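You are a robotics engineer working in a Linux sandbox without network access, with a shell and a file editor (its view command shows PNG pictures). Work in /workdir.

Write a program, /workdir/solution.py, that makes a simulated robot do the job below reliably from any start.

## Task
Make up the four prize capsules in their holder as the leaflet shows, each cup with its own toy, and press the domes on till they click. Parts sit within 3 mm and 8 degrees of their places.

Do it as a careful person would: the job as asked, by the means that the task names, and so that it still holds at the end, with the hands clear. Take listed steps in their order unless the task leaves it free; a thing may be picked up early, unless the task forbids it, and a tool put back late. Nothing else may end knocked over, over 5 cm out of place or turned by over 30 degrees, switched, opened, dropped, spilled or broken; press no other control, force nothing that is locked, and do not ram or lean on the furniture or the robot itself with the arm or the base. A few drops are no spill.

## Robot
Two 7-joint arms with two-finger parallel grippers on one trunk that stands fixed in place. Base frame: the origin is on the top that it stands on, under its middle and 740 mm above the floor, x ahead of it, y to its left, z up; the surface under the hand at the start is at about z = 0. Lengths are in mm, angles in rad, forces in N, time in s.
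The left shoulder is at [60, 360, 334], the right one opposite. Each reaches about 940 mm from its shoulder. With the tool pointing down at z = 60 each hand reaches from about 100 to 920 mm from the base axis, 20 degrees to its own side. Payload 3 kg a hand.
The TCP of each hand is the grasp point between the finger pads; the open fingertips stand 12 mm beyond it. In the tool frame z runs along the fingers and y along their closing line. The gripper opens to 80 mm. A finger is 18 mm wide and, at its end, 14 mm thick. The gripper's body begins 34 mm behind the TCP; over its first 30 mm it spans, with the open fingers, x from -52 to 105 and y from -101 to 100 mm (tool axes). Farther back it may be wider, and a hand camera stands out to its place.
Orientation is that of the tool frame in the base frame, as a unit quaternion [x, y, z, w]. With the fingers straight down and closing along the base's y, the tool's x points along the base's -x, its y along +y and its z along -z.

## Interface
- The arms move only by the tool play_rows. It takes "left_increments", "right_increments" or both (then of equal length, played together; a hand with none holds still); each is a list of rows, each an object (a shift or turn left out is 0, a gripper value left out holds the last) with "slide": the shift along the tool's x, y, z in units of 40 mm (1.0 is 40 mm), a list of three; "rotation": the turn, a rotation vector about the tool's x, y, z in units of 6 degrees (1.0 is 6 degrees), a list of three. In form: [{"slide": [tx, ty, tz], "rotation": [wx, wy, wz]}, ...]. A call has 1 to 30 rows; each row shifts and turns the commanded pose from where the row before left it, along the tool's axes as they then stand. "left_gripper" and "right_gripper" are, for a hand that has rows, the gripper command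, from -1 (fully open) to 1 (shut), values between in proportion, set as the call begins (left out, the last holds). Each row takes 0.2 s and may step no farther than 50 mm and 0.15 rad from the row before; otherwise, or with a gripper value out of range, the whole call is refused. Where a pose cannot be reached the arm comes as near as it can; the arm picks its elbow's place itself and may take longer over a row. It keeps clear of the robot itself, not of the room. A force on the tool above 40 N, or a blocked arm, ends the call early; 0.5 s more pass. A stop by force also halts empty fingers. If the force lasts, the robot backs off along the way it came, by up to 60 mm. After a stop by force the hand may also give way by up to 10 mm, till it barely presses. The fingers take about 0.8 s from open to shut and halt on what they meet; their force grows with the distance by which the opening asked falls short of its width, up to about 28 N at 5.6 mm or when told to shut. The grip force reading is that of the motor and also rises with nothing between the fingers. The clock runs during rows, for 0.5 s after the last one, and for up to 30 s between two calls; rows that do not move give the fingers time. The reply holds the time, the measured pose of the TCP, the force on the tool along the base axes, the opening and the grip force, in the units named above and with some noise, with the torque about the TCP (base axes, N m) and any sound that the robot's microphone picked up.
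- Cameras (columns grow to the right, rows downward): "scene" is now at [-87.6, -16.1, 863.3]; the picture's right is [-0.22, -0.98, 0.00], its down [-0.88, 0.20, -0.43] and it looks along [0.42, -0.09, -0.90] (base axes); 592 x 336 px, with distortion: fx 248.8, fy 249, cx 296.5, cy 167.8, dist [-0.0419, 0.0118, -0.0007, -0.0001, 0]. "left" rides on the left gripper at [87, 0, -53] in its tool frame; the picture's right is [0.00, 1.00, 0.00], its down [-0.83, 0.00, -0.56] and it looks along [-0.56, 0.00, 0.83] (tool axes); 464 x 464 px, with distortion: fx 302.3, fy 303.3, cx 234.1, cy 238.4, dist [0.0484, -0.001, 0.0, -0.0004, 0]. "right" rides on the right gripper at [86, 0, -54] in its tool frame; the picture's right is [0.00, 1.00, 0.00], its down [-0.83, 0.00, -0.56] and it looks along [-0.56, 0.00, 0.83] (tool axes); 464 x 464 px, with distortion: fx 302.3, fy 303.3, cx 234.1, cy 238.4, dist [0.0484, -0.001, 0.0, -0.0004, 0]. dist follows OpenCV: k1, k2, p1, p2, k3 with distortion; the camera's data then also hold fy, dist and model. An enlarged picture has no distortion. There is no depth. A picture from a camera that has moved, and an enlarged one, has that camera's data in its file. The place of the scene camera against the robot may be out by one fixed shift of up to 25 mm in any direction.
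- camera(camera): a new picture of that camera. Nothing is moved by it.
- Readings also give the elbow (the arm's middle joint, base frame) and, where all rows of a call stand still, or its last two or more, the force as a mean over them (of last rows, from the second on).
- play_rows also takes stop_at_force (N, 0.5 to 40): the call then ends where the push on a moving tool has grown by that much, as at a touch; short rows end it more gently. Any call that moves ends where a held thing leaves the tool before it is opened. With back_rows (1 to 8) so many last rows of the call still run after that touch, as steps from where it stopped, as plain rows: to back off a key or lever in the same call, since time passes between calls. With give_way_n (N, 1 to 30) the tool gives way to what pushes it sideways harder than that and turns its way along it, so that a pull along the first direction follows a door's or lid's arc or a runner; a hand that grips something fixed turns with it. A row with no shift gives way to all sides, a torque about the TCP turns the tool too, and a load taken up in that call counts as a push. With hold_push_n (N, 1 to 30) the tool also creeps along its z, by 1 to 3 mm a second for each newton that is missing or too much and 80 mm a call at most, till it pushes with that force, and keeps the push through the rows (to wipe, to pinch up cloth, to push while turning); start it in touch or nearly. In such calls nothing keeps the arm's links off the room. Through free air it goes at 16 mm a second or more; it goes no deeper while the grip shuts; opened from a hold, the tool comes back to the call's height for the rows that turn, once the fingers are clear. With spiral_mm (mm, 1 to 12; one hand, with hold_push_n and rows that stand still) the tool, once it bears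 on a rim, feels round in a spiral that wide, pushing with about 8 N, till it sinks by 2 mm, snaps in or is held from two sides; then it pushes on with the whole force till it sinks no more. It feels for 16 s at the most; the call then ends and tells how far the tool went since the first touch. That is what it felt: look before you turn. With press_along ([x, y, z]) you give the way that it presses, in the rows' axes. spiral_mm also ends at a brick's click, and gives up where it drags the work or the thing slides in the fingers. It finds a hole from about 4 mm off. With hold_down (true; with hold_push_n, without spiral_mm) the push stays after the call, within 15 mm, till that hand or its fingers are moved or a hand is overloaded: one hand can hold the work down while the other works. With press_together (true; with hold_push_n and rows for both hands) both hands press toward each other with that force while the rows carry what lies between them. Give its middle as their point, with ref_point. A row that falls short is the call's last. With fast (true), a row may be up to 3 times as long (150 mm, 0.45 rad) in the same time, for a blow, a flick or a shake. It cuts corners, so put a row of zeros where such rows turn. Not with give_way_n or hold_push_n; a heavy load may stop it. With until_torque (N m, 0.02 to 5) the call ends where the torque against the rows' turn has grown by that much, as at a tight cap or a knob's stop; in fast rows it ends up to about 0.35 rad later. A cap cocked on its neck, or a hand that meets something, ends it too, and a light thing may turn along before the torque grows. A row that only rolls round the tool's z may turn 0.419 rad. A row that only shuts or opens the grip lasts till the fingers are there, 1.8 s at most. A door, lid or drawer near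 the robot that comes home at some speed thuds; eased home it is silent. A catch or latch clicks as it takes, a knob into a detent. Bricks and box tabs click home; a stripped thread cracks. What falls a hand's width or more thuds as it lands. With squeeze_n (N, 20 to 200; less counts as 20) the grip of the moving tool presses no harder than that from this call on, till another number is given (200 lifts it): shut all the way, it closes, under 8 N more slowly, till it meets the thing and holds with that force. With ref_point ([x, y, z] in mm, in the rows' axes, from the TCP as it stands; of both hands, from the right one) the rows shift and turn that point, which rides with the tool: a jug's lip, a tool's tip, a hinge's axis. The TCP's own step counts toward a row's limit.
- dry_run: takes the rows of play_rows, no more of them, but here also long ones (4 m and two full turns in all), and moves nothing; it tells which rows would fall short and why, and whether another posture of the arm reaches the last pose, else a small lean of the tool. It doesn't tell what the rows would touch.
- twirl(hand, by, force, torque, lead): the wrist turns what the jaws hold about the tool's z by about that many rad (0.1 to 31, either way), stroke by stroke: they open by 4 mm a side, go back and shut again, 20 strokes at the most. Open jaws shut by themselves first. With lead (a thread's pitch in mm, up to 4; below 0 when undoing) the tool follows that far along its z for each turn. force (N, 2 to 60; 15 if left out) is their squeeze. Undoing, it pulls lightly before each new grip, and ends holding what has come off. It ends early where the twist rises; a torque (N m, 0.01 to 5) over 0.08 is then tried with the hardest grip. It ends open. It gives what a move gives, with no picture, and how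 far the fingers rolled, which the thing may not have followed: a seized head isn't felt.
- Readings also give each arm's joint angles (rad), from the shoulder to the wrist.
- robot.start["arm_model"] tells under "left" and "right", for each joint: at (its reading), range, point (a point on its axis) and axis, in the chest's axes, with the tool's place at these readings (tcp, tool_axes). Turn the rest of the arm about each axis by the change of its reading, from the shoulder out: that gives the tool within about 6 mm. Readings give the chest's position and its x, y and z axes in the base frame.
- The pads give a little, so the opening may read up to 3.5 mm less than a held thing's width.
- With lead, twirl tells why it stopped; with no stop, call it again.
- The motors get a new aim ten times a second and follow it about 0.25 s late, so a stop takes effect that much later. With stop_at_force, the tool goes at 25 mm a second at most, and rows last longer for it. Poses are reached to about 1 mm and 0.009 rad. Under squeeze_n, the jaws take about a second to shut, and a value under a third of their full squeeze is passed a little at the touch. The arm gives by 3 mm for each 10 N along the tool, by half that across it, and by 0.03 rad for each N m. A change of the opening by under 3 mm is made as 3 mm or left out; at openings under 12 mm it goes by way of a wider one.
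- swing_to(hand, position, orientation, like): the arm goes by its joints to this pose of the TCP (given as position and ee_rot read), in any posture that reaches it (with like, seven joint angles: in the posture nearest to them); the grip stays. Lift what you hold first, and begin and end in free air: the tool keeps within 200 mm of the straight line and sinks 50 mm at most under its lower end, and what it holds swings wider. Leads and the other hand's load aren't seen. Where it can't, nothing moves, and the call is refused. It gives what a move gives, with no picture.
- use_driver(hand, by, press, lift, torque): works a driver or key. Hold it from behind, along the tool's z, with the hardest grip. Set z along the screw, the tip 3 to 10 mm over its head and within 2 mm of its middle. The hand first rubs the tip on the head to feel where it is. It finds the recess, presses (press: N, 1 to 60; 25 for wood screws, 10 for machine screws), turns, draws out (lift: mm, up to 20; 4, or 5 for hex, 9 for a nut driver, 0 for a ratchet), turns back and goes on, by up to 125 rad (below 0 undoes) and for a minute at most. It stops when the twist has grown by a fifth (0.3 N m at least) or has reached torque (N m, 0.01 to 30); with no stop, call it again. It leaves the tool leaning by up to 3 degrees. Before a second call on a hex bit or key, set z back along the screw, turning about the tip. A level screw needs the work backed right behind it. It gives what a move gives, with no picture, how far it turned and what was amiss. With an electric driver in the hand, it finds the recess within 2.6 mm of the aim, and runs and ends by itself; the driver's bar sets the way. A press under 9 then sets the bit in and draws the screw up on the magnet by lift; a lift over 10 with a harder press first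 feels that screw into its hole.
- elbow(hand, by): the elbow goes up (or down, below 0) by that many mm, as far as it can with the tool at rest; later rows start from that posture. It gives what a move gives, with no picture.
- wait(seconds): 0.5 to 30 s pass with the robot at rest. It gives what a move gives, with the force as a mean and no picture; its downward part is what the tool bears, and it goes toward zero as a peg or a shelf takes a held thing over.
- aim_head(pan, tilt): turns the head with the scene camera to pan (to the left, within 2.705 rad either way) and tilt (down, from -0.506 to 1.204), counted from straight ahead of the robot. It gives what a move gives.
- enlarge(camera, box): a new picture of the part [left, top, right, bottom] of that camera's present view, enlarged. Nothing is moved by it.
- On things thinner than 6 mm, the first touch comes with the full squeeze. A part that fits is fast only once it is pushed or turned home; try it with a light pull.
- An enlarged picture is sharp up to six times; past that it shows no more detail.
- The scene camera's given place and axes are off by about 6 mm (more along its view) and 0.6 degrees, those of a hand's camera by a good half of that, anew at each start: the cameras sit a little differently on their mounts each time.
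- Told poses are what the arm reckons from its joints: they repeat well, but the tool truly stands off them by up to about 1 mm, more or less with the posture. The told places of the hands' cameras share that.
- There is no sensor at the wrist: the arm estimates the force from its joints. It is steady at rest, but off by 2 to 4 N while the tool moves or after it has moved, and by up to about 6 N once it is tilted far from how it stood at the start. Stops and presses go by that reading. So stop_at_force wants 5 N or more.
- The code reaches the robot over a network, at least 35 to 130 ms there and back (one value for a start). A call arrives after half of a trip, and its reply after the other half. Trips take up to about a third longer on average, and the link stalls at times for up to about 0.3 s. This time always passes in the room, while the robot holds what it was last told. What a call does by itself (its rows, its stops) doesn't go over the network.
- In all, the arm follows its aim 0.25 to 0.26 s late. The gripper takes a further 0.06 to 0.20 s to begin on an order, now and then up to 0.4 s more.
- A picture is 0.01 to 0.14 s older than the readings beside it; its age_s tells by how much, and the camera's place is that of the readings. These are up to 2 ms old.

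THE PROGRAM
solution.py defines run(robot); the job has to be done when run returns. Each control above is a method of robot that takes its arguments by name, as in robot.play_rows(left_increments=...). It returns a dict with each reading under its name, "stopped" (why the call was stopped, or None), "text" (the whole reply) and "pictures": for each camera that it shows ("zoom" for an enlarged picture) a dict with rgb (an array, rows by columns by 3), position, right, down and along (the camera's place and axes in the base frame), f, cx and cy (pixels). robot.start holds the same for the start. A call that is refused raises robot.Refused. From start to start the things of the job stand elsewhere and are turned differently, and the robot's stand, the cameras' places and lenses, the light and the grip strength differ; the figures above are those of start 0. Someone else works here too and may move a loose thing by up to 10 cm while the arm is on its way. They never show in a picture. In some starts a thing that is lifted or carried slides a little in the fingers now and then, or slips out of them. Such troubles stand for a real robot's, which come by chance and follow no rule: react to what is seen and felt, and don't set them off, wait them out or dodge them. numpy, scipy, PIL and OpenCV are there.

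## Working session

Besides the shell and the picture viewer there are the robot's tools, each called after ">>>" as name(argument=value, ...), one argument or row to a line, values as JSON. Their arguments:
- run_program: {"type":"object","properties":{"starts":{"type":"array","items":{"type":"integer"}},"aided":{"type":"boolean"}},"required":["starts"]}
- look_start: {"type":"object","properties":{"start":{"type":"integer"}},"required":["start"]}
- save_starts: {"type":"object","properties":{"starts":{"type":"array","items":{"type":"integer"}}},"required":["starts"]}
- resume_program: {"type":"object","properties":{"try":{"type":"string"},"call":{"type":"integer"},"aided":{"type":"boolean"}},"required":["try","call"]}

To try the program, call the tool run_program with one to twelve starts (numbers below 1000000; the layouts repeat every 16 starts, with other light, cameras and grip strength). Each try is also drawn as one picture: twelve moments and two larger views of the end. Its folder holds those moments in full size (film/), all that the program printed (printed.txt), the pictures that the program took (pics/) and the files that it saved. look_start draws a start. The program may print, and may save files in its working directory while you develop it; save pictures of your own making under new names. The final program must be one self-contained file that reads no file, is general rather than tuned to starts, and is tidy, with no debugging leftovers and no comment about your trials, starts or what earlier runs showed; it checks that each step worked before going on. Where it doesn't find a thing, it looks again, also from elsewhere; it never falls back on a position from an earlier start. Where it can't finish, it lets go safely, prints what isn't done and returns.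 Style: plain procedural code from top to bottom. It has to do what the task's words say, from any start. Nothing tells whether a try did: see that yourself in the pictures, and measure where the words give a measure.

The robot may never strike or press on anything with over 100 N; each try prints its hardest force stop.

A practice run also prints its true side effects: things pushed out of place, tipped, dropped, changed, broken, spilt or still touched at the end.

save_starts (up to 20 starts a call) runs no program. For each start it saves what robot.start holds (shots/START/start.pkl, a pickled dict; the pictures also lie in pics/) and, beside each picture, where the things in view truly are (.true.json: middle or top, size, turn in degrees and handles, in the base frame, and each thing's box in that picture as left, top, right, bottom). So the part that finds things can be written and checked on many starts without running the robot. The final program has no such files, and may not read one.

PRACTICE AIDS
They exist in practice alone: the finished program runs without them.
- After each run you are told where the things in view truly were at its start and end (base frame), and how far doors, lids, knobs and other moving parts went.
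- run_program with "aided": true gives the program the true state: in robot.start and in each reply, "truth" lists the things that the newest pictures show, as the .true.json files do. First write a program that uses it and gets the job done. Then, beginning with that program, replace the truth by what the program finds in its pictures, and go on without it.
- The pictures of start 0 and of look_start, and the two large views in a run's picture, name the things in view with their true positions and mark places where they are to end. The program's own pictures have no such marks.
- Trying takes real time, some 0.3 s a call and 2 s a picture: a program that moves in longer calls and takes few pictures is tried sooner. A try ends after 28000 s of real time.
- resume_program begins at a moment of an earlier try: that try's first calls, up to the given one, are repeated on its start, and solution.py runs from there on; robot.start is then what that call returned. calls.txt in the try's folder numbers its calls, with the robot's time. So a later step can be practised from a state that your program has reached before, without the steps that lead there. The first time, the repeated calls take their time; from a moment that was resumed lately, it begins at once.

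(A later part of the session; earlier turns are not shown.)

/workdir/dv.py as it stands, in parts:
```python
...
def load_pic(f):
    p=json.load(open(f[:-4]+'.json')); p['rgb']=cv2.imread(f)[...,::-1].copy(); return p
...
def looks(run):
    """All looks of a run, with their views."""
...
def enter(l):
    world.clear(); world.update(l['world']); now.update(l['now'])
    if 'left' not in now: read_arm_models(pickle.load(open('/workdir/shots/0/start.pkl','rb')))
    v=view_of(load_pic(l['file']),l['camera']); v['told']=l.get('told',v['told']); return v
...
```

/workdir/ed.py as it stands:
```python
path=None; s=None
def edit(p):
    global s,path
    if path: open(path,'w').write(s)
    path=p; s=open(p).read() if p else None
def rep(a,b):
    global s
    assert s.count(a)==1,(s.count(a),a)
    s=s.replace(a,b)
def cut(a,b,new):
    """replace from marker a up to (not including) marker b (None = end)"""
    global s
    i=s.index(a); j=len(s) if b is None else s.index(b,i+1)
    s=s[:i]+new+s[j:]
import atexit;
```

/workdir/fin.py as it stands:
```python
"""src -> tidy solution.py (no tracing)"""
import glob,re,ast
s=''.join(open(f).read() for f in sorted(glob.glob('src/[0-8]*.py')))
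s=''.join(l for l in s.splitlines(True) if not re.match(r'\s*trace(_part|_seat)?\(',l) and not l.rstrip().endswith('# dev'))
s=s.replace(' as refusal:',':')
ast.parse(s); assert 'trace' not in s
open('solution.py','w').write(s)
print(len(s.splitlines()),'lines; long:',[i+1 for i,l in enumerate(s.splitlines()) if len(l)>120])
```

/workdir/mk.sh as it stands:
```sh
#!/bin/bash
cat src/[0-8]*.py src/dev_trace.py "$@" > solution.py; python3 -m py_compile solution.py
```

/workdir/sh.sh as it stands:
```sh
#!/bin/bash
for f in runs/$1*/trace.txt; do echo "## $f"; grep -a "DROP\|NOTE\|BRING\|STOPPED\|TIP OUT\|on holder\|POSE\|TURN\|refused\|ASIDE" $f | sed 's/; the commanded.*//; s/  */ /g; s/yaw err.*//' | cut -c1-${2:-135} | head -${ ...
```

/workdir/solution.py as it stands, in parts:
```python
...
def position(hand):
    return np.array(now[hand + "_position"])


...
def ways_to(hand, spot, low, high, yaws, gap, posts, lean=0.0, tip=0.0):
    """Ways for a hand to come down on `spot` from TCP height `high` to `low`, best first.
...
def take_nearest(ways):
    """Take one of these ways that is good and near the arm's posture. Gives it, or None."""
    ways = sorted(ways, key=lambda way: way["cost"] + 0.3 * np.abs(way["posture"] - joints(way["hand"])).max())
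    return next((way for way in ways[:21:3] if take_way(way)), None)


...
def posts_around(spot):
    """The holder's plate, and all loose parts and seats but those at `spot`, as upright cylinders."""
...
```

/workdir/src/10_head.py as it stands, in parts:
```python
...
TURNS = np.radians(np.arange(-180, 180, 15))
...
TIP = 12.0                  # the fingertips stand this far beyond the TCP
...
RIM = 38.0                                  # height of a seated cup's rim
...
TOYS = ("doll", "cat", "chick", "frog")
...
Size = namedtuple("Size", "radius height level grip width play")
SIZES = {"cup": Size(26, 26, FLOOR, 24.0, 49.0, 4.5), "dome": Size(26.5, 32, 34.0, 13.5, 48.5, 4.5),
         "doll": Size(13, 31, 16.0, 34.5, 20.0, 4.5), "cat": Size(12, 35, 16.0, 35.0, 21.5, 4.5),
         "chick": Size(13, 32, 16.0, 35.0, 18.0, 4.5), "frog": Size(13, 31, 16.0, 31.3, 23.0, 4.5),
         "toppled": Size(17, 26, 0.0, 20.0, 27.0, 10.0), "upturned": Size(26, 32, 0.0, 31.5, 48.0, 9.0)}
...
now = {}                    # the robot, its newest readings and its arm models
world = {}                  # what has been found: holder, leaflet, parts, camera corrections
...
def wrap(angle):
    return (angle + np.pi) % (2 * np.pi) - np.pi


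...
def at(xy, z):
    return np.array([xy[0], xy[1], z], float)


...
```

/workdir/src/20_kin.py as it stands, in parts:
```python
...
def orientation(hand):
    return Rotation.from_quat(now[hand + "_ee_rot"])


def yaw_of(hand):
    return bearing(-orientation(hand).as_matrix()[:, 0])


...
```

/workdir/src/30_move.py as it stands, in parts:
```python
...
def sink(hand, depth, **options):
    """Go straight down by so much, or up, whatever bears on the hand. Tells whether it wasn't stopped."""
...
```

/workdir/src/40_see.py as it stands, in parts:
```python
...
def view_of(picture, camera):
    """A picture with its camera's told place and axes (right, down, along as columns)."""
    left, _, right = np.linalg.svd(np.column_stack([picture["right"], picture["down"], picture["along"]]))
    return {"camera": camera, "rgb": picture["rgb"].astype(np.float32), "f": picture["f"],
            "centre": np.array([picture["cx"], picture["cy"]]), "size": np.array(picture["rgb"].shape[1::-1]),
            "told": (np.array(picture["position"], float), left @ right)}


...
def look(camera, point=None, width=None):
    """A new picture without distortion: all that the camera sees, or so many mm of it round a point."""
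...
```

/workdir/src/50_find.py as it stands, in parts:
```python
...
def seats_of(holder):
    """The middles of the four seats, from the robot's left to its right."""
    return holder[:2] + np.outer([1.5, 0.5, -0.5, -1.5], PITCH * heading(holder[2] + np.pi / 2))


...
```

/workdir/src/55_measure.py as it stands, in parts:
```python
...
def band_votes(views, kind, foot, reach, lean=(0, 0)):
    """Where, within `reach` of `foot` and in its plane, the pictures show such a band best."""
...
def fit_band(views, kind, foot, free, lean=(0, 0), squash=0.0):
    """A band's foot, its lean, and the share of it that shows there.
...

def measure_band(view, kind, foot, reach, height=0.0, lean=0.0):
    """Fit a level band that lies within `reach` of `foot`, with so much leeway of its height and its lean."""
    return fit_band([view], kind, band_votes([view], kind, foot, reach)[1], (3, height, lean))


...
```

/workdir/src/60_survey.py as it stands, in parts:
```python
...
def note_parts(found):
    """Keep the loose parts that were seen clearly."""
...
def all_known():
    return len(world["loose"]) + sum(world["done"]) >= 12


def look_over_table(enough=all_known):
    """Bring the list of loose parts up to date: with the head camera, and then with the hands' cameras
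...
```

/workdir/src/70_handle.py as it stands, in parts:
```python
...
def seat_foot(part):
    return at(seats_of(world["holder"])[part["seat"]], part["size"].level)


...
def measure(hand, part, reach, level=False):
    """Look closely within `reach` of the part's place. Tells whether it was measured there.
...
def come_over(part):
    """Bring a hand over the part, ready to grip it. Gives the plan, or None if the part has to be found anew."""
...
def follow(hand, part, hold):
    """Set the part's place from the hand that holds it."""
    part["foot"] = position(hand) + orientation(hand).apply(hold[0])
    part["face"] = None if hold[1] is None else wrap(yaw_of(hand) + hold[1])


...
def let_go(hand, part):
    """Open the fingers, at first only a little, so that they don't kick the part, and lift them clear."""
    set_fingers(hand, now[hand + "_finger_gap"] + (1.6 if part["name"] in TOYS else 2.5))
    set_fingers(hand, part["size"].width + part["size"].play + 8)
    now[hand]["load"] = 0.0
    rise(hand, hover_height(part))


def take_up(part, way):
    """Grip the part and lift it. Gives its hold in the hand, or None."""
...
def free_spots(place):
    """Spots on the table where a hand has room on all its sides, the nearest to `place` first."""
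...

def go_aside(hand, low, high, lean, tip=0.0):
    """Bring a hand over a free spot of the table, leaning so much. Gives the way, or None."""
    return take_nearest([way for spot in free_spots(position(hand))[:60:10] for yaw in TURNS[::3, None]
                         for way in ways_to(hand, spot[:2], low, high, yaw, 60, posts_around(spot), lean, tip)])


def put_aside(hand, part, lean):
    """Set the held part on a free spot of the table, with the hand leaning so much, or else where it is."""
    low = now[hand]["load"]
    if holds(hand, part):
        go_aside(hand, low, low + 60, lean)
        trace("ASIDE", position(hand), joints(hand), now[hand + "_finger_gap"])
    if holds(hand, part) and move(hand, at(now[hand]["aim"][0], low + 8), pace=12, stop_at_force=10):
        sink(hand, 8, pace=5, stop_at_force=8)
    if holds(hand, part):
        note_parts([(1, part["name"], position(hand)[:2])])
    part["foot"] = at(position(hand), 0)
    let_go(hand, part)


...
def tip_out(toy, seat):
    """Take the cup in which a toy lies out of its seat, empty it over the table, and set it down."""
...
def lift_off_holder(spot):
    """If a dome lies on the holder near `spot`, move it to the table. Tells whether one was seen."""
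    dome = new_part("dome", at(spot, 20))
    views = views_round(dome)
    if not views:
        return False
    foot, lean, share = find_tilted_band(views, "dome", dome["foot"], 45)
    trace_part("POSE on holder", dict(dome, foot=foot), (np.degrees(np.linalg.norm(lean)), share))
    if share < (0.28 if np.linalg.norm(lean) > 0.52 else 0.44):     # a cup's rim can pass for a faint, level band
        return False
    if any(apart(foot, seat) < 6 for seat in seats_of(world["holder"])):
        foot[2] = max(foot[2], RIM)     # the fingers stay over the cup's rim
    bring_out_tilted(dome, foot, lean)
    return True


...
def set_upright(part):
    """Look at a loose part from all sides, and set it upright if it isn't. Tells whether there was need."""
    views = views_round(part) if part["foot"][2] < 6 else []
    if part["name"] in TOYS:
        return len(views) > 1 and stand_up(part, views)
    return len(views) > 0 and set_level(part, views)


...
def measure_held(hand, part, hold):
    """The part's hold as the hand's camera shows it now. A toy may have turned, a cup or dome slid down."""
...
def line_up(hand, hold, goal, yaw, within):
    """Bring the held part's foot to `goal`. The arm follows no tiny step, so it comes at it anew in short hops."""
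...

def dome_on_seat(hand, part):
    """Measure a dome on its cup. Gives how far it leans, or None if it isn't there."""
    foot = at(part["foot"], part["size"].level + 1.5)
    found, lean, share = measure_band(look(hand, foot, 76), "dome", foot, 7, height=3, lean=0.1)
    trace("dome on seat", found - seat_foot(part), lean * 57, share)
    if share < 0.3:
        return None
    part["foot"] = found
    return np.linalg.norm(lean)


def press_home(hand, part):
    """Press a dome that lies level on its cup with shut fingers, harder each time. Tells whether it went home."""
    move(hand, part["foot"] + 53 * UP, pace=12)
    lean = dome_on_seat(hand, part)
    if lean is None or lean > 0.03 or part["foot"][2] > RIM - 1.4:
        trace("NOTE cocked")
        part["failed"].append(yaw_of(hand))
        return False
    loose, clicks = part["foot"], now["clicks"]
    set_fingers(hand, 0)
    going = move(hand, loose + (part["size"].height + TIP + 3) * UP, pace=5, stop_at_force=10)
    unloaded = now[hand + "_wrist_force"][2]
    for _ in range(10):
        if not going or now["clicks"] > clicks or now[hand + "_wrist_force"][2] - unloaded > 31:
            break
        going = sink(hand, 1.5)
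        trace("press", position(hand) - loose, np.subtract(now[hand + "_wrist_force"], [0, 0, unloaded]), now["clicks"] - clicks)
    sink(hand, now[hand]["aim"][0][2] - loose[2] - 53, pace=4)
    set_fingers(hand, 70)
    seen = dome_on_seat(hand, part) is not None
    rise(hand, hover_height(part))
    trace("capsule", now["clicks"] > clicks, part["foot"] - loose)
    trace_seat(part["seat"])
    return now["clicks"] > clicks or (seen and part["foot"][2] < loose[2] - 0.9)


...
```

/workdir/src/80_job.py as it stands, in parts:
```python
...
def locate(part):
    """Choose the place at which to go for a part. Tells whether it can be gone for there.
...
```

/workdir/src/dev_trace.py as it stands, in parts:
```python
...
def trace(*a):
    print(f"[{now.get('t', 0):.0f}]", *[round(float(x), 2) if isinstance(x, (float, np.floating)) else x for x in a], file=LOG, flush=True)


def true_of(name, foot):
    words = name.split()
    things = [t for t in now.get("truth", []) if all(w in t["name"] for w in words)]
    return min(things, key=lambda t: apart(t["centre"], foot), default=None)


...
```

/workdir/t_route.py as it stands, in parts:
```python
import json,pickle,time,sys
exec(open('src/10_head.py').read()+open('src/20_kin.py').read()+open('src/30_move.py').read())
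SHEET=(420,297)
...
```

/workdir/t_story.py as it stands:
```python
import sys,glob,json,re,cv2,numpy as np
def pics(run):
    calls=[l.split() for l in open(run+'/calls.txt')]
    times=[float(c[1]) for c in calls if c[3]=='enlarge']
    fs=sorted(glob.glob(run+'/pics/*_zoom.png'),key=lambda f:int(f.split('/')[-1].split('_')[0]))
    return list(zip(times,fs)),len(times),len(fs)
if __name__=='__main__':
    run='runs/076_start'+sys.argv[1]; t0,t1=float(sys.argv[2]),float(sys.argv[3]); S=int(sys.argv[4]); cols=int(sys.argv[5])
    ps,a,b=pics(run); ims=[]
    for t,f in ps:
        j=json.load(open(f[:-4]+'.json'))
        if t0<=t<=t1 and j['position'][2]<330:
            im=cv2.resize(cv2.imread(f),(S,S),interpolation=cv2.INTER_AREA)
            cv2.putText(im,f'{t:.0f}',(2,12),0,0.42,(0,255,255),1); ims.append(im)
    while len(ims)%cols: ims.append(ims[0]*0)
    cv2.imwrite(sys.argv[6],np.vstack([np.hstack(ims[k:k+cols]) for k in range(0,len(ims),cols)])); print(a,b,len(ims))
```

```bash
cd /workdir && cat > t_x.py <<'EOF'
from dv import *
import dv
run='runs/076_start1014/pics/'
def V(n,cam): return view_of(load_pic(run+f'{n:03d}_zoom.png'),cam)
for cam,fix in (('right',[0.64,-1.13,2.42,0,0,0]),('left',[1.18,-0.57,-0.09,0,0,0])):
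  world[cam+' fix']=np.array(fix)
  for n,y in ((352,210),(365,210),(387,130)):
    f,l,s=measure_band(V(n,cam),'dome',np.array([340,y,35.5]),7,height=3); print(cam,n,f,round(s,2))
sh=[]
for run in sorted(glob.glob('runs/075*'))+sorted(glob.glob('runs/06[24]*')):
    for l in looks(run):
        if l['by']=='place_for' and l['from']=='try_to_put_in' and l['part']['name'] in TOYS:
            v=enter(l); f,_,s=measure_band(v,'dome',at(seats_of(world['holder'])[l['part']['seat']],35.5),7,height=3); sh.append((s,f[2]))
sh=np.array(sh); print(len(sh),np.percentile(sh[:,0],[10,50,90,99,100]), sh[sh[:,0]>0.38])
EOF
python3 t_x.py; python3 t_story.py 1010 290 640 100 13 a.png; python3 t_story.py 1015 295 700 100 13 b.png; python3 t_story.py 1006 225 380 100 13 c.png; python3 -c "
import cv2,numpy as np
ims=[cv2.imread(f) for f in ('a.png','b.png','c.png')]
cv2.imwrite('tmp.png',np.vstack([np.vstack([i,np.full((8,i.shape[1],3),255,np.uint8)]) for i in ims]))"
```

```text
right 352 [338.77 210.46  34.4 ] 0.38
right 365 [338.8  210.96  33.49] 0.33
right 387 [338.61 130.06  34.25] 0.38
left 352 [339.33 210.44  34.36] 0.6
left 365 [339.42 210.77  33.12] 0.8
left 387 [339.19 130.17  34.33] 0.54
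247 [0.18 0.24 0.41 0.44 0.45] [[ 0.44 32.5 ]
 [ 0.42 32.8 ]
 [ 0.41 32.75]
 [ 0.44 32.82]
 [ 0.43 32.73]
 [ 0.41 33.02]
 [ 0.41 32.9 ]
 [ 0.38 32.98]
 [ 0.38 32.53]
 [ 0.41 32.53]
 [ 0.45 32.66]
 [ 0.44 32.74]
 [ 0.42 32.82]
 [ 0.42 32.78]
 [ 0.39 32.47]
 [ 0.4  32.53]
 [ 0.42 32.42]
 [ 0.41 32.53]
 [ 0.41 32.62]
 [ 0.42 32.85]
 [ 0.4  32.62]
 [ 0.44 32.34]
 [ 0.38 32.84]
 [ 0.41 33.06]
 [ 0.38 32.91]
 [ 0.44 32.95]
 [ 0.39 33.19]
 [ 0.4  32.93]
 [ 0.42 32.82]
 [ 0.41 33.1 ]
 [ 0.43 33.05]
 [ 0.44 32.81]
 [ 0.44 32.59]
 [ 0.39 32.22]
 [ 0.43 32.56]
 [ 0.4  32.55]]
210 210 52
211 211 39
161 161 26
```

View /workdir/tmp.png

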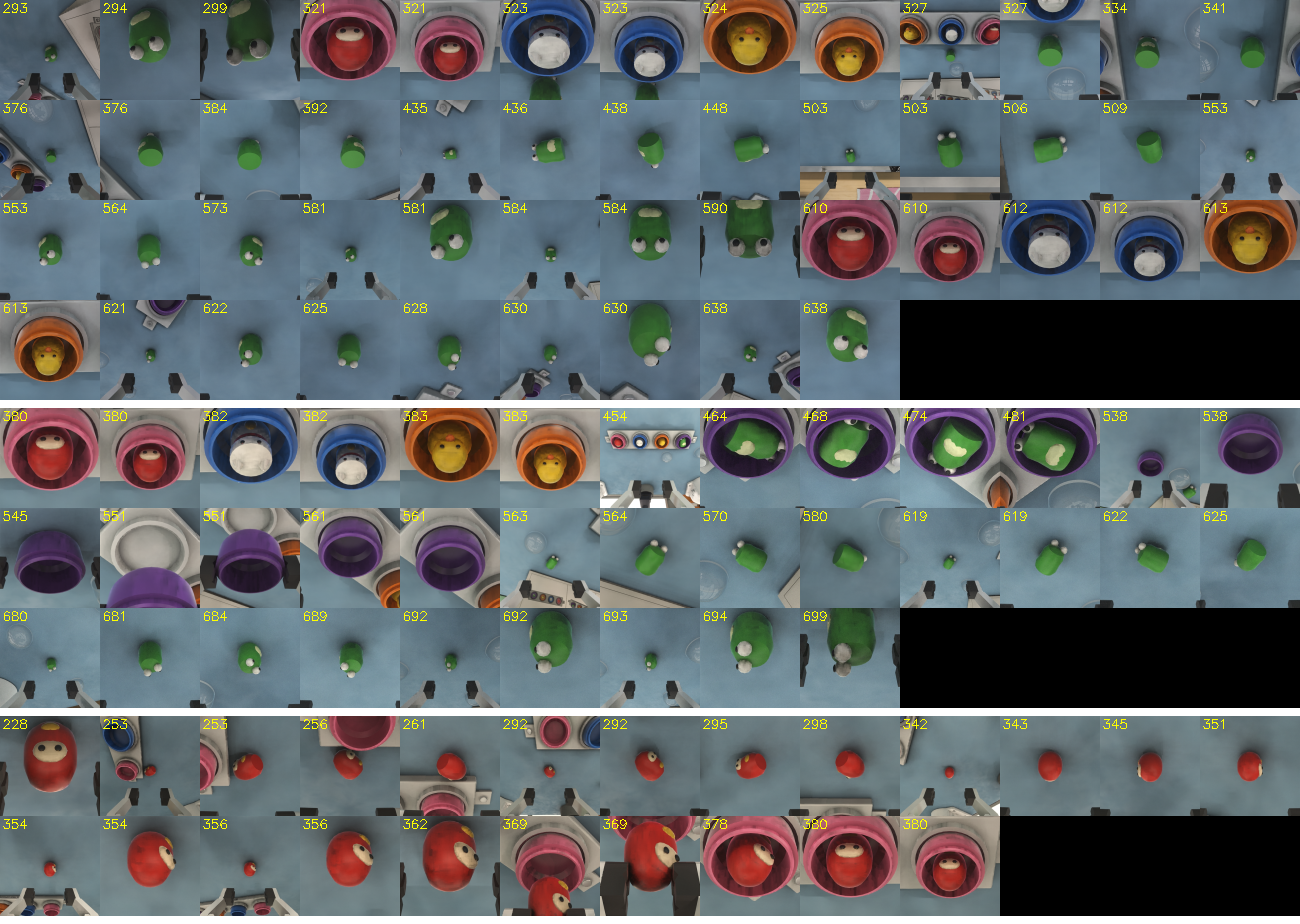

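```bash
cd /workdir && rm -f seat.pkl; cat > tmp_ed.py <<'EOF'
from ed import *
edit("src/70_handle.py")
cut("def dome_on_seat(hand, part):", "def press_home(hand, part):", '''def dome_on_seat(hand, part):
    """Measure a dome on its cup. Tells whether it lies there level."""
    foot = at(part["foot"], part["size"].level + 1.5)
    found, _, share = measure_band(look(hand, foot, 76), "dome", foot, 7, height=3)
    trace("dome on seat", found - seat_foot(part), share)
    level = share > 0.4 and found[2] < RIM - 1.4
    if level:
        part["foot"] = found
    return level


''')
rep('''    lean = dome_on_seat(hand, part)
    if lean is None or lean > 0.03 or part["foot"][2] > RIM - 1.4:
''','''    if not dome_on_seat(hand, part):
''')
rep("seen = dome_on_seat(hand, part) is not None", "seen = dome_on_seat(hand, part)")
rep('''    if share < (0.28 if np.linalg.norm(lean) > 0.52 else 0.44):     # a cup's rim can pass for a faint, level band
''','''    doubtful = all_known() and np.linalg.norm(lean) < 0.52      # a cup's rim can pass for a faint, level band
    if share < (0.42 if doubtful else 0.28):
''')
edit("src/55_measure.py")
rep('''def measure_band(view, kind, foot, reach, height=0.0, lean=0.0):
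    """Fit a level band that lies within `reach` of `foot`, with so much leeway of its height and its lean."""
    return fit_band([view], kind, band_votes([view], kind, foot, reach)[1], (3, height, lean))
''','''def measure_band(view, kind, foot, reach, height=0.0):
    """Fit a level band that lies within `reach` of `foot`, with so much leeway of its height."""
    return fit_band([view], kind, band_votes([view], kind, foot, reach)[1], (3, height, 0))
''')
edit(None)
EOF
python3 tmp_ed.py; grep -n "measure_band(" src/*.py | grep lean; cat > e32.py <<'EOF'


def make_up_capsules():
    part = world["capsules"][3][1]
    locate(part)
    home = None
    for k in range(36):
        grip = (31.3, 28.3, 26.8)[k % 3]
        SIZES["frog"] = SIZES["frog"]._replace(grip=grip)
        part["size"], part["failed"] = SIZES["frog"], []
        plan = come_over(part)
        if not plan:
            trace("EXP lost"); part["foot"] = None; part["failed"] = [0]; look_over_table(); locate(part); set_upright(part); locate(part); continue
        hand = plan[0]["hand"]
        home = part["foot"].copy() if home is None else home
        hold = take_up(part, plan[0])
        if not hold:
            trace("EXP no hold"); continue
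        gap = now[hand + "_finger_gap"]
        measure_held(hand, part, hold)
        line_up(hand, hold, at(home, 26), yaw_of(hand), 1.0)
        sink(hand, now[hand]["aim"][0][2] - TIP - RIM - 1.5 + 16, pace=5, stop_at_force=8)
        follow(hand, part, hold)
        before, face, z = part["foot"].copy(), part["face"], part["foot"][2]
        part["foot"][2] = 0
        let_go(hand, part)
        ok = measure(hand, part, 12)
        t = true_of("frog", before)
        trace("EXP", grip, gap, z, ok, orientation(hand).inv().apply(part["foot"] - at(before, 0))[:2], np.degrees(wrap(part["face"] - face)), t and t["tilt"])
        note_parts([(1, "frog", part["foot"][:2])])
EOF
./mk.sh e32.py
```

```text
(no output)
```

>>> run_program(
  starts=[15],
  aided=true,
)

```text
start 15: the program ran to its end; ended at 837 s after 629 calls; force stops 0; side effects: none; picture: runs/077_start15/film.png
truly, at the start (base frame, mm): pink capsule cup middle [399.0, 330.0, 13.0], turned -4.0 degrees; toy doll middle [425.0, 107.0, 16.0], turned -68.0 degrees; blue capsule cup middle [92.0, 183.0, 13.0], turned 76.0 degrees; toy cat middle [397.0, 402.0, 18.0], turned -30.0 degrees; orange capsule cup middle [208.0, 142.0, 13.0], turned 81.0 degrees; toy chick middle [264.0, 35.0, 16.0], turned -99.0 degrees; purple capsule cup middle [189.0, 278.0, 13.0], turned 106.0 degrees; toy frog middle [438.0, 238.0, 15.0], turned 78.0 degrees; clear capsule dome middle [428.0, 5.0, 16.0], turned 66.0 degrees; clear capsule dome middle [251.0, -258.0, 16.0], turned -152.0 degrees; clear capsule dome middle [390.0, -211.0, 16.0], turned -116.0 degrees; clear capsule dome middle [248.0, -392.0, 16.0], turned -59.0 degrees; capsule leaflet middle [599.0, 13.0, 133.0],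 turned -91.0 degrees
truly, at the end (base frame, mm): pink capsule cup middle [399.0, 330.0, 13.0], turned -4.0 degrees; toy doll middle [425.0, 107.0, 16.0], turned -68.0 degrees; blue capsule cup middle [92.0, 183.0, 13.0], turned 76.0 degrees; toy cat middle [397.0, 402.0, 18.0], turned -30.0 degrees; orange capsule cup middle [208.0, 142.0, 13.0], turned 81.0 degrees; toy chick middle [264.0, 35.0, 16.0], turned -99.0 degrees; purple capsule cup middle [189.0, 278.0, 13.0], turned 106.0 degrees; toy frog middle [438.0, 238.0, 15.0], turned 58.0 degrees; clear capsule dome middle [428.0, 5.0, 16.0], turned 66.0 degrees; clear capsule dome middle [251.0, -258.0, 16.0], turned -152.0 degrees; clear capsule dome middle [390.0, -211.0, 16.0], turned -116.0 degrees; clear capsule dome middle [248.0, -392.0, 16.0], turned -59.0 degrees; dish cloth middle [551.0, -799.0, 41.0], its own corners [[393.0, -954.0, 41.0], [696.0, -957.0, 42.0], [704.0, -653.0, 41.0], [401.0, -651.0, 41.0]], 100% lying open
```

```bash
cd /workdir; grep -a "EXP" runs/077_start15/trace.txt | cut -d' ' -f2- | sort | cut -c1-80
```

```text
EXP 26.8 23.5 8.4 True [ 1.2  -1.06] 0.17 0
EXP 26.8 23.5 9.3 True [0.73 0.01] -0.27 0
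EXP 26.8 23.7 8.4 True [ 0.08 -0.1 ] -0.58 0
EXP 26.8 23.7 8.4 True [0.42 0.55] 0.73 0
EXP 26.8 23.7 8.7 True [-0.26 -0.26] -0.05 0
EXP 26.8 23.7 8.9 True [ 0.06 -1.36] -0.28 0
EXP 26.8 23.7 8.9 True [-0.11  2.  ] 0.3 0
EXP 26.8 23.7 9.0 True [0.39 0.1 ] -1.23 0
EXP 26.8 23.8 8.3 True [-0.24  0.84] 0.11 0
EXP 26.8 23.8 8.7 True [ 2.44 -1.42] -0.41 0
EXP 26.8 23.8 9.1 True [0.26 0.37] 0.46 0
EXP 26.8 23.8 9.3 True [0.01 0.41] 0.53 0
EXP 28.3 23.1 6.8 True [0.37 0.17] 0.05 0
EXP 28.3 23.3 7.5 True [ 0.77 -0.08] 0.23 0
EXP 28.3 23.5 12.6 True [ 0.51 -2.8 ] -5.47 0
EXP 28.3 23.5 6.6 True [0.49 0.78] 0.37 0
EXP 28.3 23.5 6.7 True [0.54 0.41] 0.18 0
EXP 28.3 23.5 6.9 True [1.27 1.17] -3.83 0
EXP 28.3 23.5 7.1 True [0.66 0.73] 0.32 0
EXP 28.3 23.5 7.2 True [1.02 0.18] -1.42 0
EXP 28.3 23.5 7.5 True [0.5  0.63] 0.79 0
EXP 28.3 23.5 7.7 True [-0.62  0.2 ] -1.16 0
EXP 28.3 23.5 7.8 True [ 0.97 -0.3 ] 0.64 0
EXP 28.3 23.5 7.9 True [0.52 0.08] -1.06 0
EXP 31.3 22.9 4.2 True [0.44 0.32] -0.5 0
EXP 31.3 23.0 4.5 True [0.62 1.16] -0.2 0
EXP 31.3 23.1 3.4 True [0.33 0.76] 0.36 0
EXP 31.3 23.1 3.9 True [0.23 0.81] 0.51 0
EXP 31.3 23.3 10.0 True [ 1.78 -3.4 ] 0.41 0
EXP 31.3 23.3 4.1 True [ 0.17 -1.36] -1.68 0
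EXP 31.3 23.3 4.1 True [0.86 0.18] -1.63 0
EXP 31.3 23.3 4.2 True [ 0.35 -0.23] -1.85 0
EXP 31.3 23.3 4.2 True [1.33 1.65] -4.83 0
EXP 31.3 23.3 4.3 True [0.71 0.4 ] 0.12 0
EXP 31.3 23.3 4.5 True [ 0.32 -0.12] -0.75 0
EXP 31.3 23.3 4.7 True [ 0.17 -0.13] -0.99 0
```

```bash
cd /workdir && cat > e33.py <<'EOF'


SIZES["frog"] = SIZES["frog"]._replace(grip=28.3)
plain_set_down, COUNT = set_down, [0]


def set_down(hand, part, hold):
    plain_set_down(hand, part, hold)
    if part["name"] == "frog":
        look(hand)
        t = true_of("frog", part["foot"])
        trace("EXP", t and (np.array(t["centre"]) - at(seat_foot(part), 0)).round(), t and t["tilt"], t and t["yaw"] + 90)


def next_part():
    cup, frog, _ = world["capsules"][3]
    if world["done"][3] == 2:
        COUNT[0] += 1
        if COUNT[0] >= 10:
            world["done"] = [3] * 4
            return None
        tip_out(frog, 3)
        for p in (cup, frog):
            p.update(goes=0, corrections=0, visited=[], failed=[9.0] * (p is frog))
    part = world["capsules"][3][world["done"][3]]
    if part["hitches"]:
        world["done"] = [3] * 4
        return None
    return part
EOF
./mk.sh e33.py
```

```text
(no output)
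```

>>> run_program(
  starts=[15,18],
  aided=true,
)

```text
start 15: the program ran to its end; ended at 2288 s after 1391 calls; force stops 0; side effects: none; picture: runs/078_start15/film.png
truly, at the start (base frame, mm): pink capsule cup middle [399.0, 330.0, 13.0], turned -4.0 degrees; toy doll middle [425.0, 107.0, 16.0], turned -68.0 degrees; blue capsule cup middle [92.0, 183.0, 13.0], turned 76.0 degrees; toy cat middle [397.0, 402.0, 18.0], turned -30.0 degrees; orange capsule cup middle [208.0, 142.0, 13.0], turned 81.0 degrees; toy chick middle [264.0, 35.0, 16.0], turned -99.0 degrees; purple capsule cup middle [189.0, 278.0, 13.0], turned 106.0 degrees; toy frog middle [438.0, 238.0, 15.0], turned 78.0 degrees; clear capsule dome middle [428.0, 5.0, 16.0], turned 66.0 degrees; clear capsule dome middle [251.0, -258.0, 16.0], turned -152.0 degrees; clear capsule dome middle [390.0, -211.0, 16.0], turned -116.0 degrees; clear capsule dome middle [248.0, -392.0, 16.0], turned -59.0 degrees; capsule leaflet middle [599.0, 13.0, 133.0], turned -91.0 degrees
truly, at the end (base frame, mm): pink capsule cup middle [399.0, 330.0, 13.0], turned -4.0 degrees; toy doll middle [425.0, 107.0, 16.0], turned -68.0 degrees; blue capsule cup middle [92.0, 183.0, 13.0], turned 76.0 degrees; toy cat middle [397.0, 402.0, 18.0], turned -30.0 degrees; orange capsule cup middle [129.0, 106.0, 13.0], turned 80.0 degrees; toy chick middle [266.0, 48.0, 16.0], turned -100.0 degrees; purple capsule cup middle [340.0, -49.0, 25.0], turned -7.0 degrees; toy frog middle [339.0, -50.0, 31.0], turned -90.0 degrees; clear capsule dome middle [428.0, 5.0, 16.0], turned 66.0 degrees; clear capsule dome middle [251.0, -258.0, 16.0], turned -152.0 degrees; clear capsule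 dome middle [390.0, -211.0, 16.0], turned -116.0 degrees; clear capsule dome middle [248.0, -392.0, 16.0], turned -59.0 degrees; dish cloth middle [551.0, -799.0, 41.0], its own corners [[393.0, -954.0, 41.0], [696.0, -957.0, 42.0], [704.0, -653.0, 41.0], [401.0, -651.0, 41.0]], 100% lying open

start 18: the program ran to its end; ended at 651 s after 390 calls; force stops 0; side effects: none; picture: runs/078_start18/film.png
truly, at the start (base frame, mm): pink capsule cup middle [413.0, 207.0, 13.0], turned 65.0 degrees; toy doll middle [412.0, -326.0, 16.0], turned -104.0 degrees; blue capsule cup middle [484.0, 336.0, 13.0], turned -51.0 degrees; toy cat middle [473.0, 81.0, 18.0], turned 173.0 degrees; orange capsule cup middle [241.0, 124.0, 13.0], turned -25.0 degrees; toy chick middle [222.0, -39.0, 16.0], turned 14.0 degrees; purple capsule cup middle [283.0, 261.0, 13.0], turned -164.0 degrees; toy frog middle [481.0, 134.0, 15.0], turned 174.0 degrees; clear capsule dome middle [262.0, -409.0, 16.0], turned 126.0 degrees; clear capsule dome middle [175.0, -198.0, 16.0], turned 146.0 degrees; clear capsule dome middle [448.0, -25.0, 16.0], turned -136.0 degrees; clear capsule dome middle [406.0, -538.0, 16.0], turned 43.0 degrees; capsule leaflet middle [632.0, -27.0, 133.0], turned -88.0 degrees
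truly, at the end (base frame, mm): pink capsule cup middle [413.0, 207.0, 13.0], turned 65.0 degrees; toy doll middle [412.0, -326.0, 16.0], turned -104.0 degrees; blue capsule cup middle [484.0, 336.0, 13.0], turned -51.0 degrees; toy cat middle [473.0, 81.0, 18.0], turned 173.0 degrees; orange capsule cup middle [241.0, 124.0, 13.0], turned -25.0 degrees; toy chick middle [222.0, -39.0, 16.0], turned 14.0 degrees; purple capsule cup middle [402.0, -403.0, 13.0], turned 120.0 degrees; toy frog middle [407.0, -406.0, 19.0], turned -109.0 degrees; clear capsule dome middle [262.0, -409.0, 16.0], turned 126.0 degrees; clear capsule dome middle [175.0, -198.0, 16.0], turned 146.0 degrees; clear capsule dome middle [448.0, -25.0, 16.0], turned -136.0 degrees; clear capsule dome middle [406.0, -538.0, 16.0], turned 43.0 degrees
```

```bash
cd /workdir; grep -a "EXP\|LOST" runs/078_start15/trace.txt | cut -c1-60 | tr '\n' ';'; echo; echo; grep -av "swing \|route\|searched\|line up\|under" runs/078_start18/trace.txt | awk -F'[][]' '$2>=100' | sed "s/; the commanded.*//; s/  */ /g; s/\(\.[0-9][0-9]\)[0-9]*/\1/g" | cut -c1-125 | grep -a "EXP\|NOTE\|BRING\|STOPPED\|TIP\|on holder\|POSE\|TURN\|refused\|POURED\|=====\|ASIDE\|gripped" | head -40
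```

```text
[159] EXP [-2. -2. 31.] 0 0.0;[442] EXP [-0.  0. 31.] 0 -3.0;[651] EXP [-0.  0. 31.] 0 1.0;[945] EXP [-1.  0. 31.] 0 2.0;[1276] EXP [-2.  4. 31.] 0 -1.0;[1430] EXP [ 7. -1. 31.] 0 0.0;[1650] EXP [-4.  0. 31.] 0 1.0;[1805] EXP [-0.  0. 31.] 0 0.0;[2059] EXP [-4.  1. 31.] 0 0.0;[2284] EXP [-1.  0. 31.] 0 0.0;

[109] gripped 23.5 [-0.23 0.54 -0.1 ]
[125] EXP [-0. 0. 31.] 0 0.0
[132] TURN purple cup 0.6
[140] gripped 49.5 [-0.47 0.12 -0.3 ]
[151] refused it found no way there; nothing moved
[158] ASIDE [ 340. -360.1 87.9] [ 1.47 0.89 -0.3 1.57 -0.01 0.28 0.55] 49.5
[181] ===== purple cup 3 [ 339.7 -360.5 0. ]
[204] ===== purple cup 3 [ 335.5 -367.6 0. ]
[223] gripped 49.7 [ 0.16 -0.22 0.3 ]
[307] on holder frog 0.8 [ -1.5 -117. ]
[307] ===== frog 3 [ 340.24 -200.35 16. ]
[324] TIP OUT frog 3
[329] TURN purple cup 0.6
[337] gripped 48.2 [ 0.53 0.28 -0.1 ]
[344] refused it found no way there; nothing moved
[349] ASIDE [ 399.6 -400.3 88.5] [ 1.33 1.07 -0.24 1.2 -0.01 0.45 0.48] 48.2
[364] ===== purple cup 3 [ 400. -400.4 0. ]
[388] POSE purple cup [ 401.5 -402.69 0.57] None (0.86, 0.75) | err [-0.5 0.31 0.57] tilt 0
[408] ===== purple cup 3 [ 397. -405.1 0. ]
[419] POSE purple cup [ 401.34 -402.82 0.81] None (0.71, 0.60) | err [-0.66 0.18 0.81] tilt 0
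[456] ===== purple cup 3 [ 400. -402.1 0. ]
[472] POSE purple cup [ 401.6 -402.78 0.47] None (0.56, 0.80) | err [-0.4 0.22 0.47] tilt 0
[518] ===== purple cup 3 [ 400. -402.1 0. ]
[534] POSE purple cup [ 401.67 -402.73 0.49] None (0.59, 0.83) | err [-0.33 0.27 0.49] tilt 0
[560] ===== purple cup 3 [ 397. -406.6 0. ]
[572] POSE purple cup [ 402.16 -402.38 0.6 ] None (0.57, 0.79) | err [0.16 0.62 0.6 ] tilt 0
[643] NOTE stuck purple cup it can't be got at
```

```bash
cd /workdir && awk -F'[][]' '($2>=126 && $2<=158) || ($2>=324 && $2<=349)' runs/078_start18/trace.txt | sed "s/; the commanded.*//; s/  */ /g; s/\(\.[0-9][0-9]\)[0-9]*/\1/g" | cut -c1-125; grep -a "POURED\|refused\|TIP OUT" runs/078_start15/trace.txt | cut -c1-60 | tr '\n' ';'
```

```text
[130] swing left [ 363. -243. 92.] [ 0.68 0.71 0.42 1.84 -0. 0.51 -0.47] [ 0.69 0.7 0.41 1.83 0.01 0.51 -0.48] None
[132] swing left [ 343. -198. 86.] [ 0.18 0.85 0.85 2.01 0. 0.47 -1.54] [ 0.17 0.85 0.86 2.01 -0.03 0.47 -1.52] None
[132] TURN purple cup 0.6
[140] gripped 49.5 [-0.47 0.12 -0.3 ]
[142] route 7
[144] swing left [ 250. -106. 88.] [ 0.47 0.4 0.64 2.41 0.28 0.38 -1.32] [ 0.45 0.41 0.65 2.41 0.27 0.38 -1.32] None
[146] swing left [223. 6. 130.] [ 0.78 -0.06 0.41 2.81 0.6 0.29 -1.14] [ 0.68 -0.06 0.51 2.81 0.61 0.29 -1.15] None
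[147] swing left [235. -56. 151.] [ 1.13 0.02 0.13 2.68 0.91 0.19 -0.95] [ 0.71 0.03 0.54 2.68 0.91 0.18 -0.95] None
[149] swing left [ 247. -101. 167.] [ 1.47 0.1 -0.15 2.54 1.23 0.09 -0.76] [ 1.44 0.1 -0.11 2.54 1.24 0.08 -0.78] None
[151] swing left [ 274. -207. 152.] [ 1.26 0.41 0.12 2.12 1.65 -0.08 -0.51] [ 1.25 0.41 0.13 2.13 1.61 -0.08 -0.47] None
[151] refused it found no way there; nothing moved
[151] route 4
[154] swing left [ 300. -269. 148.] [ 1.31 0.53 0.02 1.99 1.21 0.01 -0.22] [ 1.35 0.54 -0.02 1.98 1.24 0.02 -0.23] None
[155] swing left [ 315. -315. 136.] [ 1.37 0.65 -0.09 1.85 0.81 0.1 0.04] [ 1.35 0.65 -0.07 1.85 0.78 0.1 0.06] None
[156] swing left [ 326. -344. 114.] [ 1.42 0.77 -0.2 1.71 0.4 0.19 0.29] [ 1.43 0.78 -0.21 1.71 0.43 0.19 0.28] None
[158] swing left [ 340. -360. 88.] [ 1.48 0.9 -0.31 1.57 0. 0.28 0.54] [ 1.47 0.89 -0.3 1.57 -0.01 0.28 0.55] None
[158] ASIDE [ 340. -360.1 87.9] [ 1.47 0.89 -0.3 1.57 -0.01 0.28 0.55] 49.5
[324] swing left [ 340. -200. 90.] [ 1.11 0.58 0. 1.92 0. 0.65 -3.08] [ 1.04 0.58 0.07 1.92 -0.07 0.65 -3.03] None
[324] face frog [ 340.24 -200.35 16. ] None False | err [ 2.24 -3.35 0. ] tilt 0
[324] TIP OUT frog 3
[324] route 1
[329] swing left [ 343. -203. 86.] [ 0.92 0.96 0.21 1.22 0. 1.55 -2.84] [ 0.9 0.96 0.24 1.23 -0.02 1.55 -2.83] None
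[329] TURN purple cup 0.6
[337] gripped 48.2 [ 0.53 0.28 -0.1 ]
[339] route 4
[342] swing left [ 429. -275. 97.] [ 1.09 1.14 -0.17 0.84 0.27 1.46 -1.83] [ 1.06 1.13 -0.1 0.85 0.21 1.45 -1.81] None
[344] swing left [ 395. -390. 168.] [ 1.3 1.31 -0.59 0.46 0.58 1.37 -0.83] [ 1.31 1.3 -0.58 0.48 0.57 1.36 -0.83] None
[344] refused it found no way there; nothing moved
[344] route 2
[347] swing left [ 444. -392. 129.] [ 1.32 1.19 -0.41 0.84 0.29 0.9 -0.18] [ 1.32 1.19 -0.42 0.84 0.29 0.9 -0.18] None
[349] swing left [ 400. -400. 88.] [ 1.33 1.07 -0.24 1.2 0. 0.44 0.48] [ 1.33 1.07 -0.24 1.2 -0.01 0.45 0.48] None
[349] ASIDE [ 399.6 -400.3 88.5] [ 1.33 1.07 -0.24 1.2 -0.01 0.45 0.48] 48.2
[218] POURED [179.9 -20.2  71.9] -45.0 [-0.7   0.7  -0.12] N;[480] POURED [160.6 -40.4  72.6] 45.0 [-0.7  -0.7  -0.12] No;[482] refused it found no way there; nothing moved;[690] POURED [160.  -40.   71.7] 45.0 [-0.7  -0.7  -0.12] No;[692] refused it found no way there; nothing moved;[692] refused it found no way there; nothing moved;[1004] POURED [180.5 -19.9  72.2] -45.0 [-0.7   0.7  -0.12] ;[1332] POURED [180.4 -40.1  71.7] 45.0 [-0.7  -0.7  -0.12] N;[1490] POURED [180.4 -39.7  71.8] 45.0 [-0.7  -0.7  -0.12] N;[1710] POURED [180.2 -39.8  71.7] 45.0 [-0.7  -0.7  -0.11] N;[1840] POURED [179.7 -39.9  72. ] 45.0 [-0.7  -0.7  -0.12] N;[2121] POURED [179.7 -40.2  72.1] 45.0 [-0.7  -0.7  -0.12] N;
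```

```bash
cd /workdir && cat > tmp_ed.py <<'EOF'
from ed import *
edit("src/10_head.py")
rep('Size(13, 31, 16.0, 31.3, 23.0, 4.5)','Size(13, 31, 16.0, 28.3, 23.0, 4.5)')
edit("src/70_handle.py")
cut('def go_aside(hand, low, high, lean, tip=0.0):','def put_aside(hand, part, lean):','''def go_aside(hand, low, high, lean, tip=0.0):
    """Bring a hand over a free spot of the table, a near one if it can, leaning so much. Gives the way, or None."""
    for stride in (10, 50):
        spots = free_spots(position(hand))[:6 * stride:stride]
        way = take_nearest([way for spot in spots for yaw in TURNS[::3, None]
                            for way in ways_to(hand, spot[:2], low, high, yaw, 60, posts_around(spot), lean, tip)])
        if way:
            return way
    return None


''')
edit(None)
EOF
python3 tmp_ed.py; python3 fin.py; python3 t_lint.py | cut -c1-120; diff final_076.py solution.py; cp solution.py final_079.py; rm -rf src_bak79; cp -r src src_bak79
```

```text
1786 lines; long: []
unused top: ['run']
['            print(f"Not done in capsule {seat + 1} from the left: {\', \'.join(part[\'name\'] for part in parts[done:]
blank runs 0 section heads w/o 2 blanks 0
47c47
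<          "chick": Size(13, 32, 16.0, 35.0, 18.0, 4.5), "frog": Size(13, 31, 16.0, 31.3, 23.0, 4.5),
---
>          "chick": Size(13, 32, 16.0, 35.0, 18.0, 4.5), "frog": Size(13, 31, 16.0, 28.3, 23.0, 4.5),
858,860c858,860
< def measure_band(view, kind, foot, reach, height=0.0, lean=0.0):
<     """Fit a level band that lies within `reach` of `foot`, with so much leeway of its height and its lean."""
<     return fit_band([view], kind, band_votes([view], kind, foot, reach)[1], (3, height, lean))
---
> def measure_band(view, kind, foot, reach, height=0.0):
>     """Fit a level band that lies within `reach` of `foot`, with so much leeway of its height."""
>     return fit_band([view], kind, band_votes([view], kind, foot, reach)[1], (3, height, 0))
1359,1361c1359,1366
<     """Bring a hand over a free spot of the table, leaning so much. Gives the way, or None."""
<     return take_nearest([way for spot in free_spots(position(hand))[:60:10] for yaw in TURNS[::3, None]
<                          for way in ways_to(hand, spot[:2], low, high, yaw, 60, posts_around(spot), lean, tip)])
---
>     """Bring a hand over a free spot of the table, a near one if it can, leaning so much. Gives the way, or None."""
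>     for stride in (10, 50):
>         spots = free_spots(position(hand))[:6 * stride:stride]
>         way = take_nearest([way for spot in spots for yaw in TURNS[::3, None]
>                             for way in ways_to(hand, spot[:2], low, high, yaw, 60, posts_around(spot), lean, tip)])
>         if way:
>             return way
>     return None
1463c1468,1469
<     if share < (0.28 if np.linalg.norm(lean) > 0.52 else 0.44):     # a cup's rim can pass for a faint, level band
---
>     doubtful = all_known() and np.linalg.norm(lean) < 0.52      # a cup's rim can pass for a faint, level band
>     if share < (0.42 if doubtful else 0.28):
1583c1589
<     """Measure a dome on its cup. Gives how far it leans, or None if it isn't there."""
---
>     """Measure a dome on its cup. Tells whether it lies there level."""
1585,1589c1591,1595
<     found, lean, share = measure_band(look(hand, foot, 76), "dome", foot, 7, height=3, lean=0.1)
<     if share < 0.3:
<         return None
<     part["foot"] = found
<     return np.linalg.norm(lean)
---
>     found, _, share = measure_band(look(hand, foot, 76), "dome", foot, 7, height=3)
>     level = share > 0.4 and found[2] < RIM - 1.4
>     if level:
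>         part["foot"] = found
>     return level
1595,1596c1601
<     lean = dome_on_seat(hand, part)
<     if lean is None or lean > 0.03 or part["foot"][2] > RIM - 1.4:
---
>     if not dome_on_seat(hand, part):
1609c1614
<     seen = dome_on_seat(hand, part) is not None
---
>     seen = dome_on_seat(hand, part)
```

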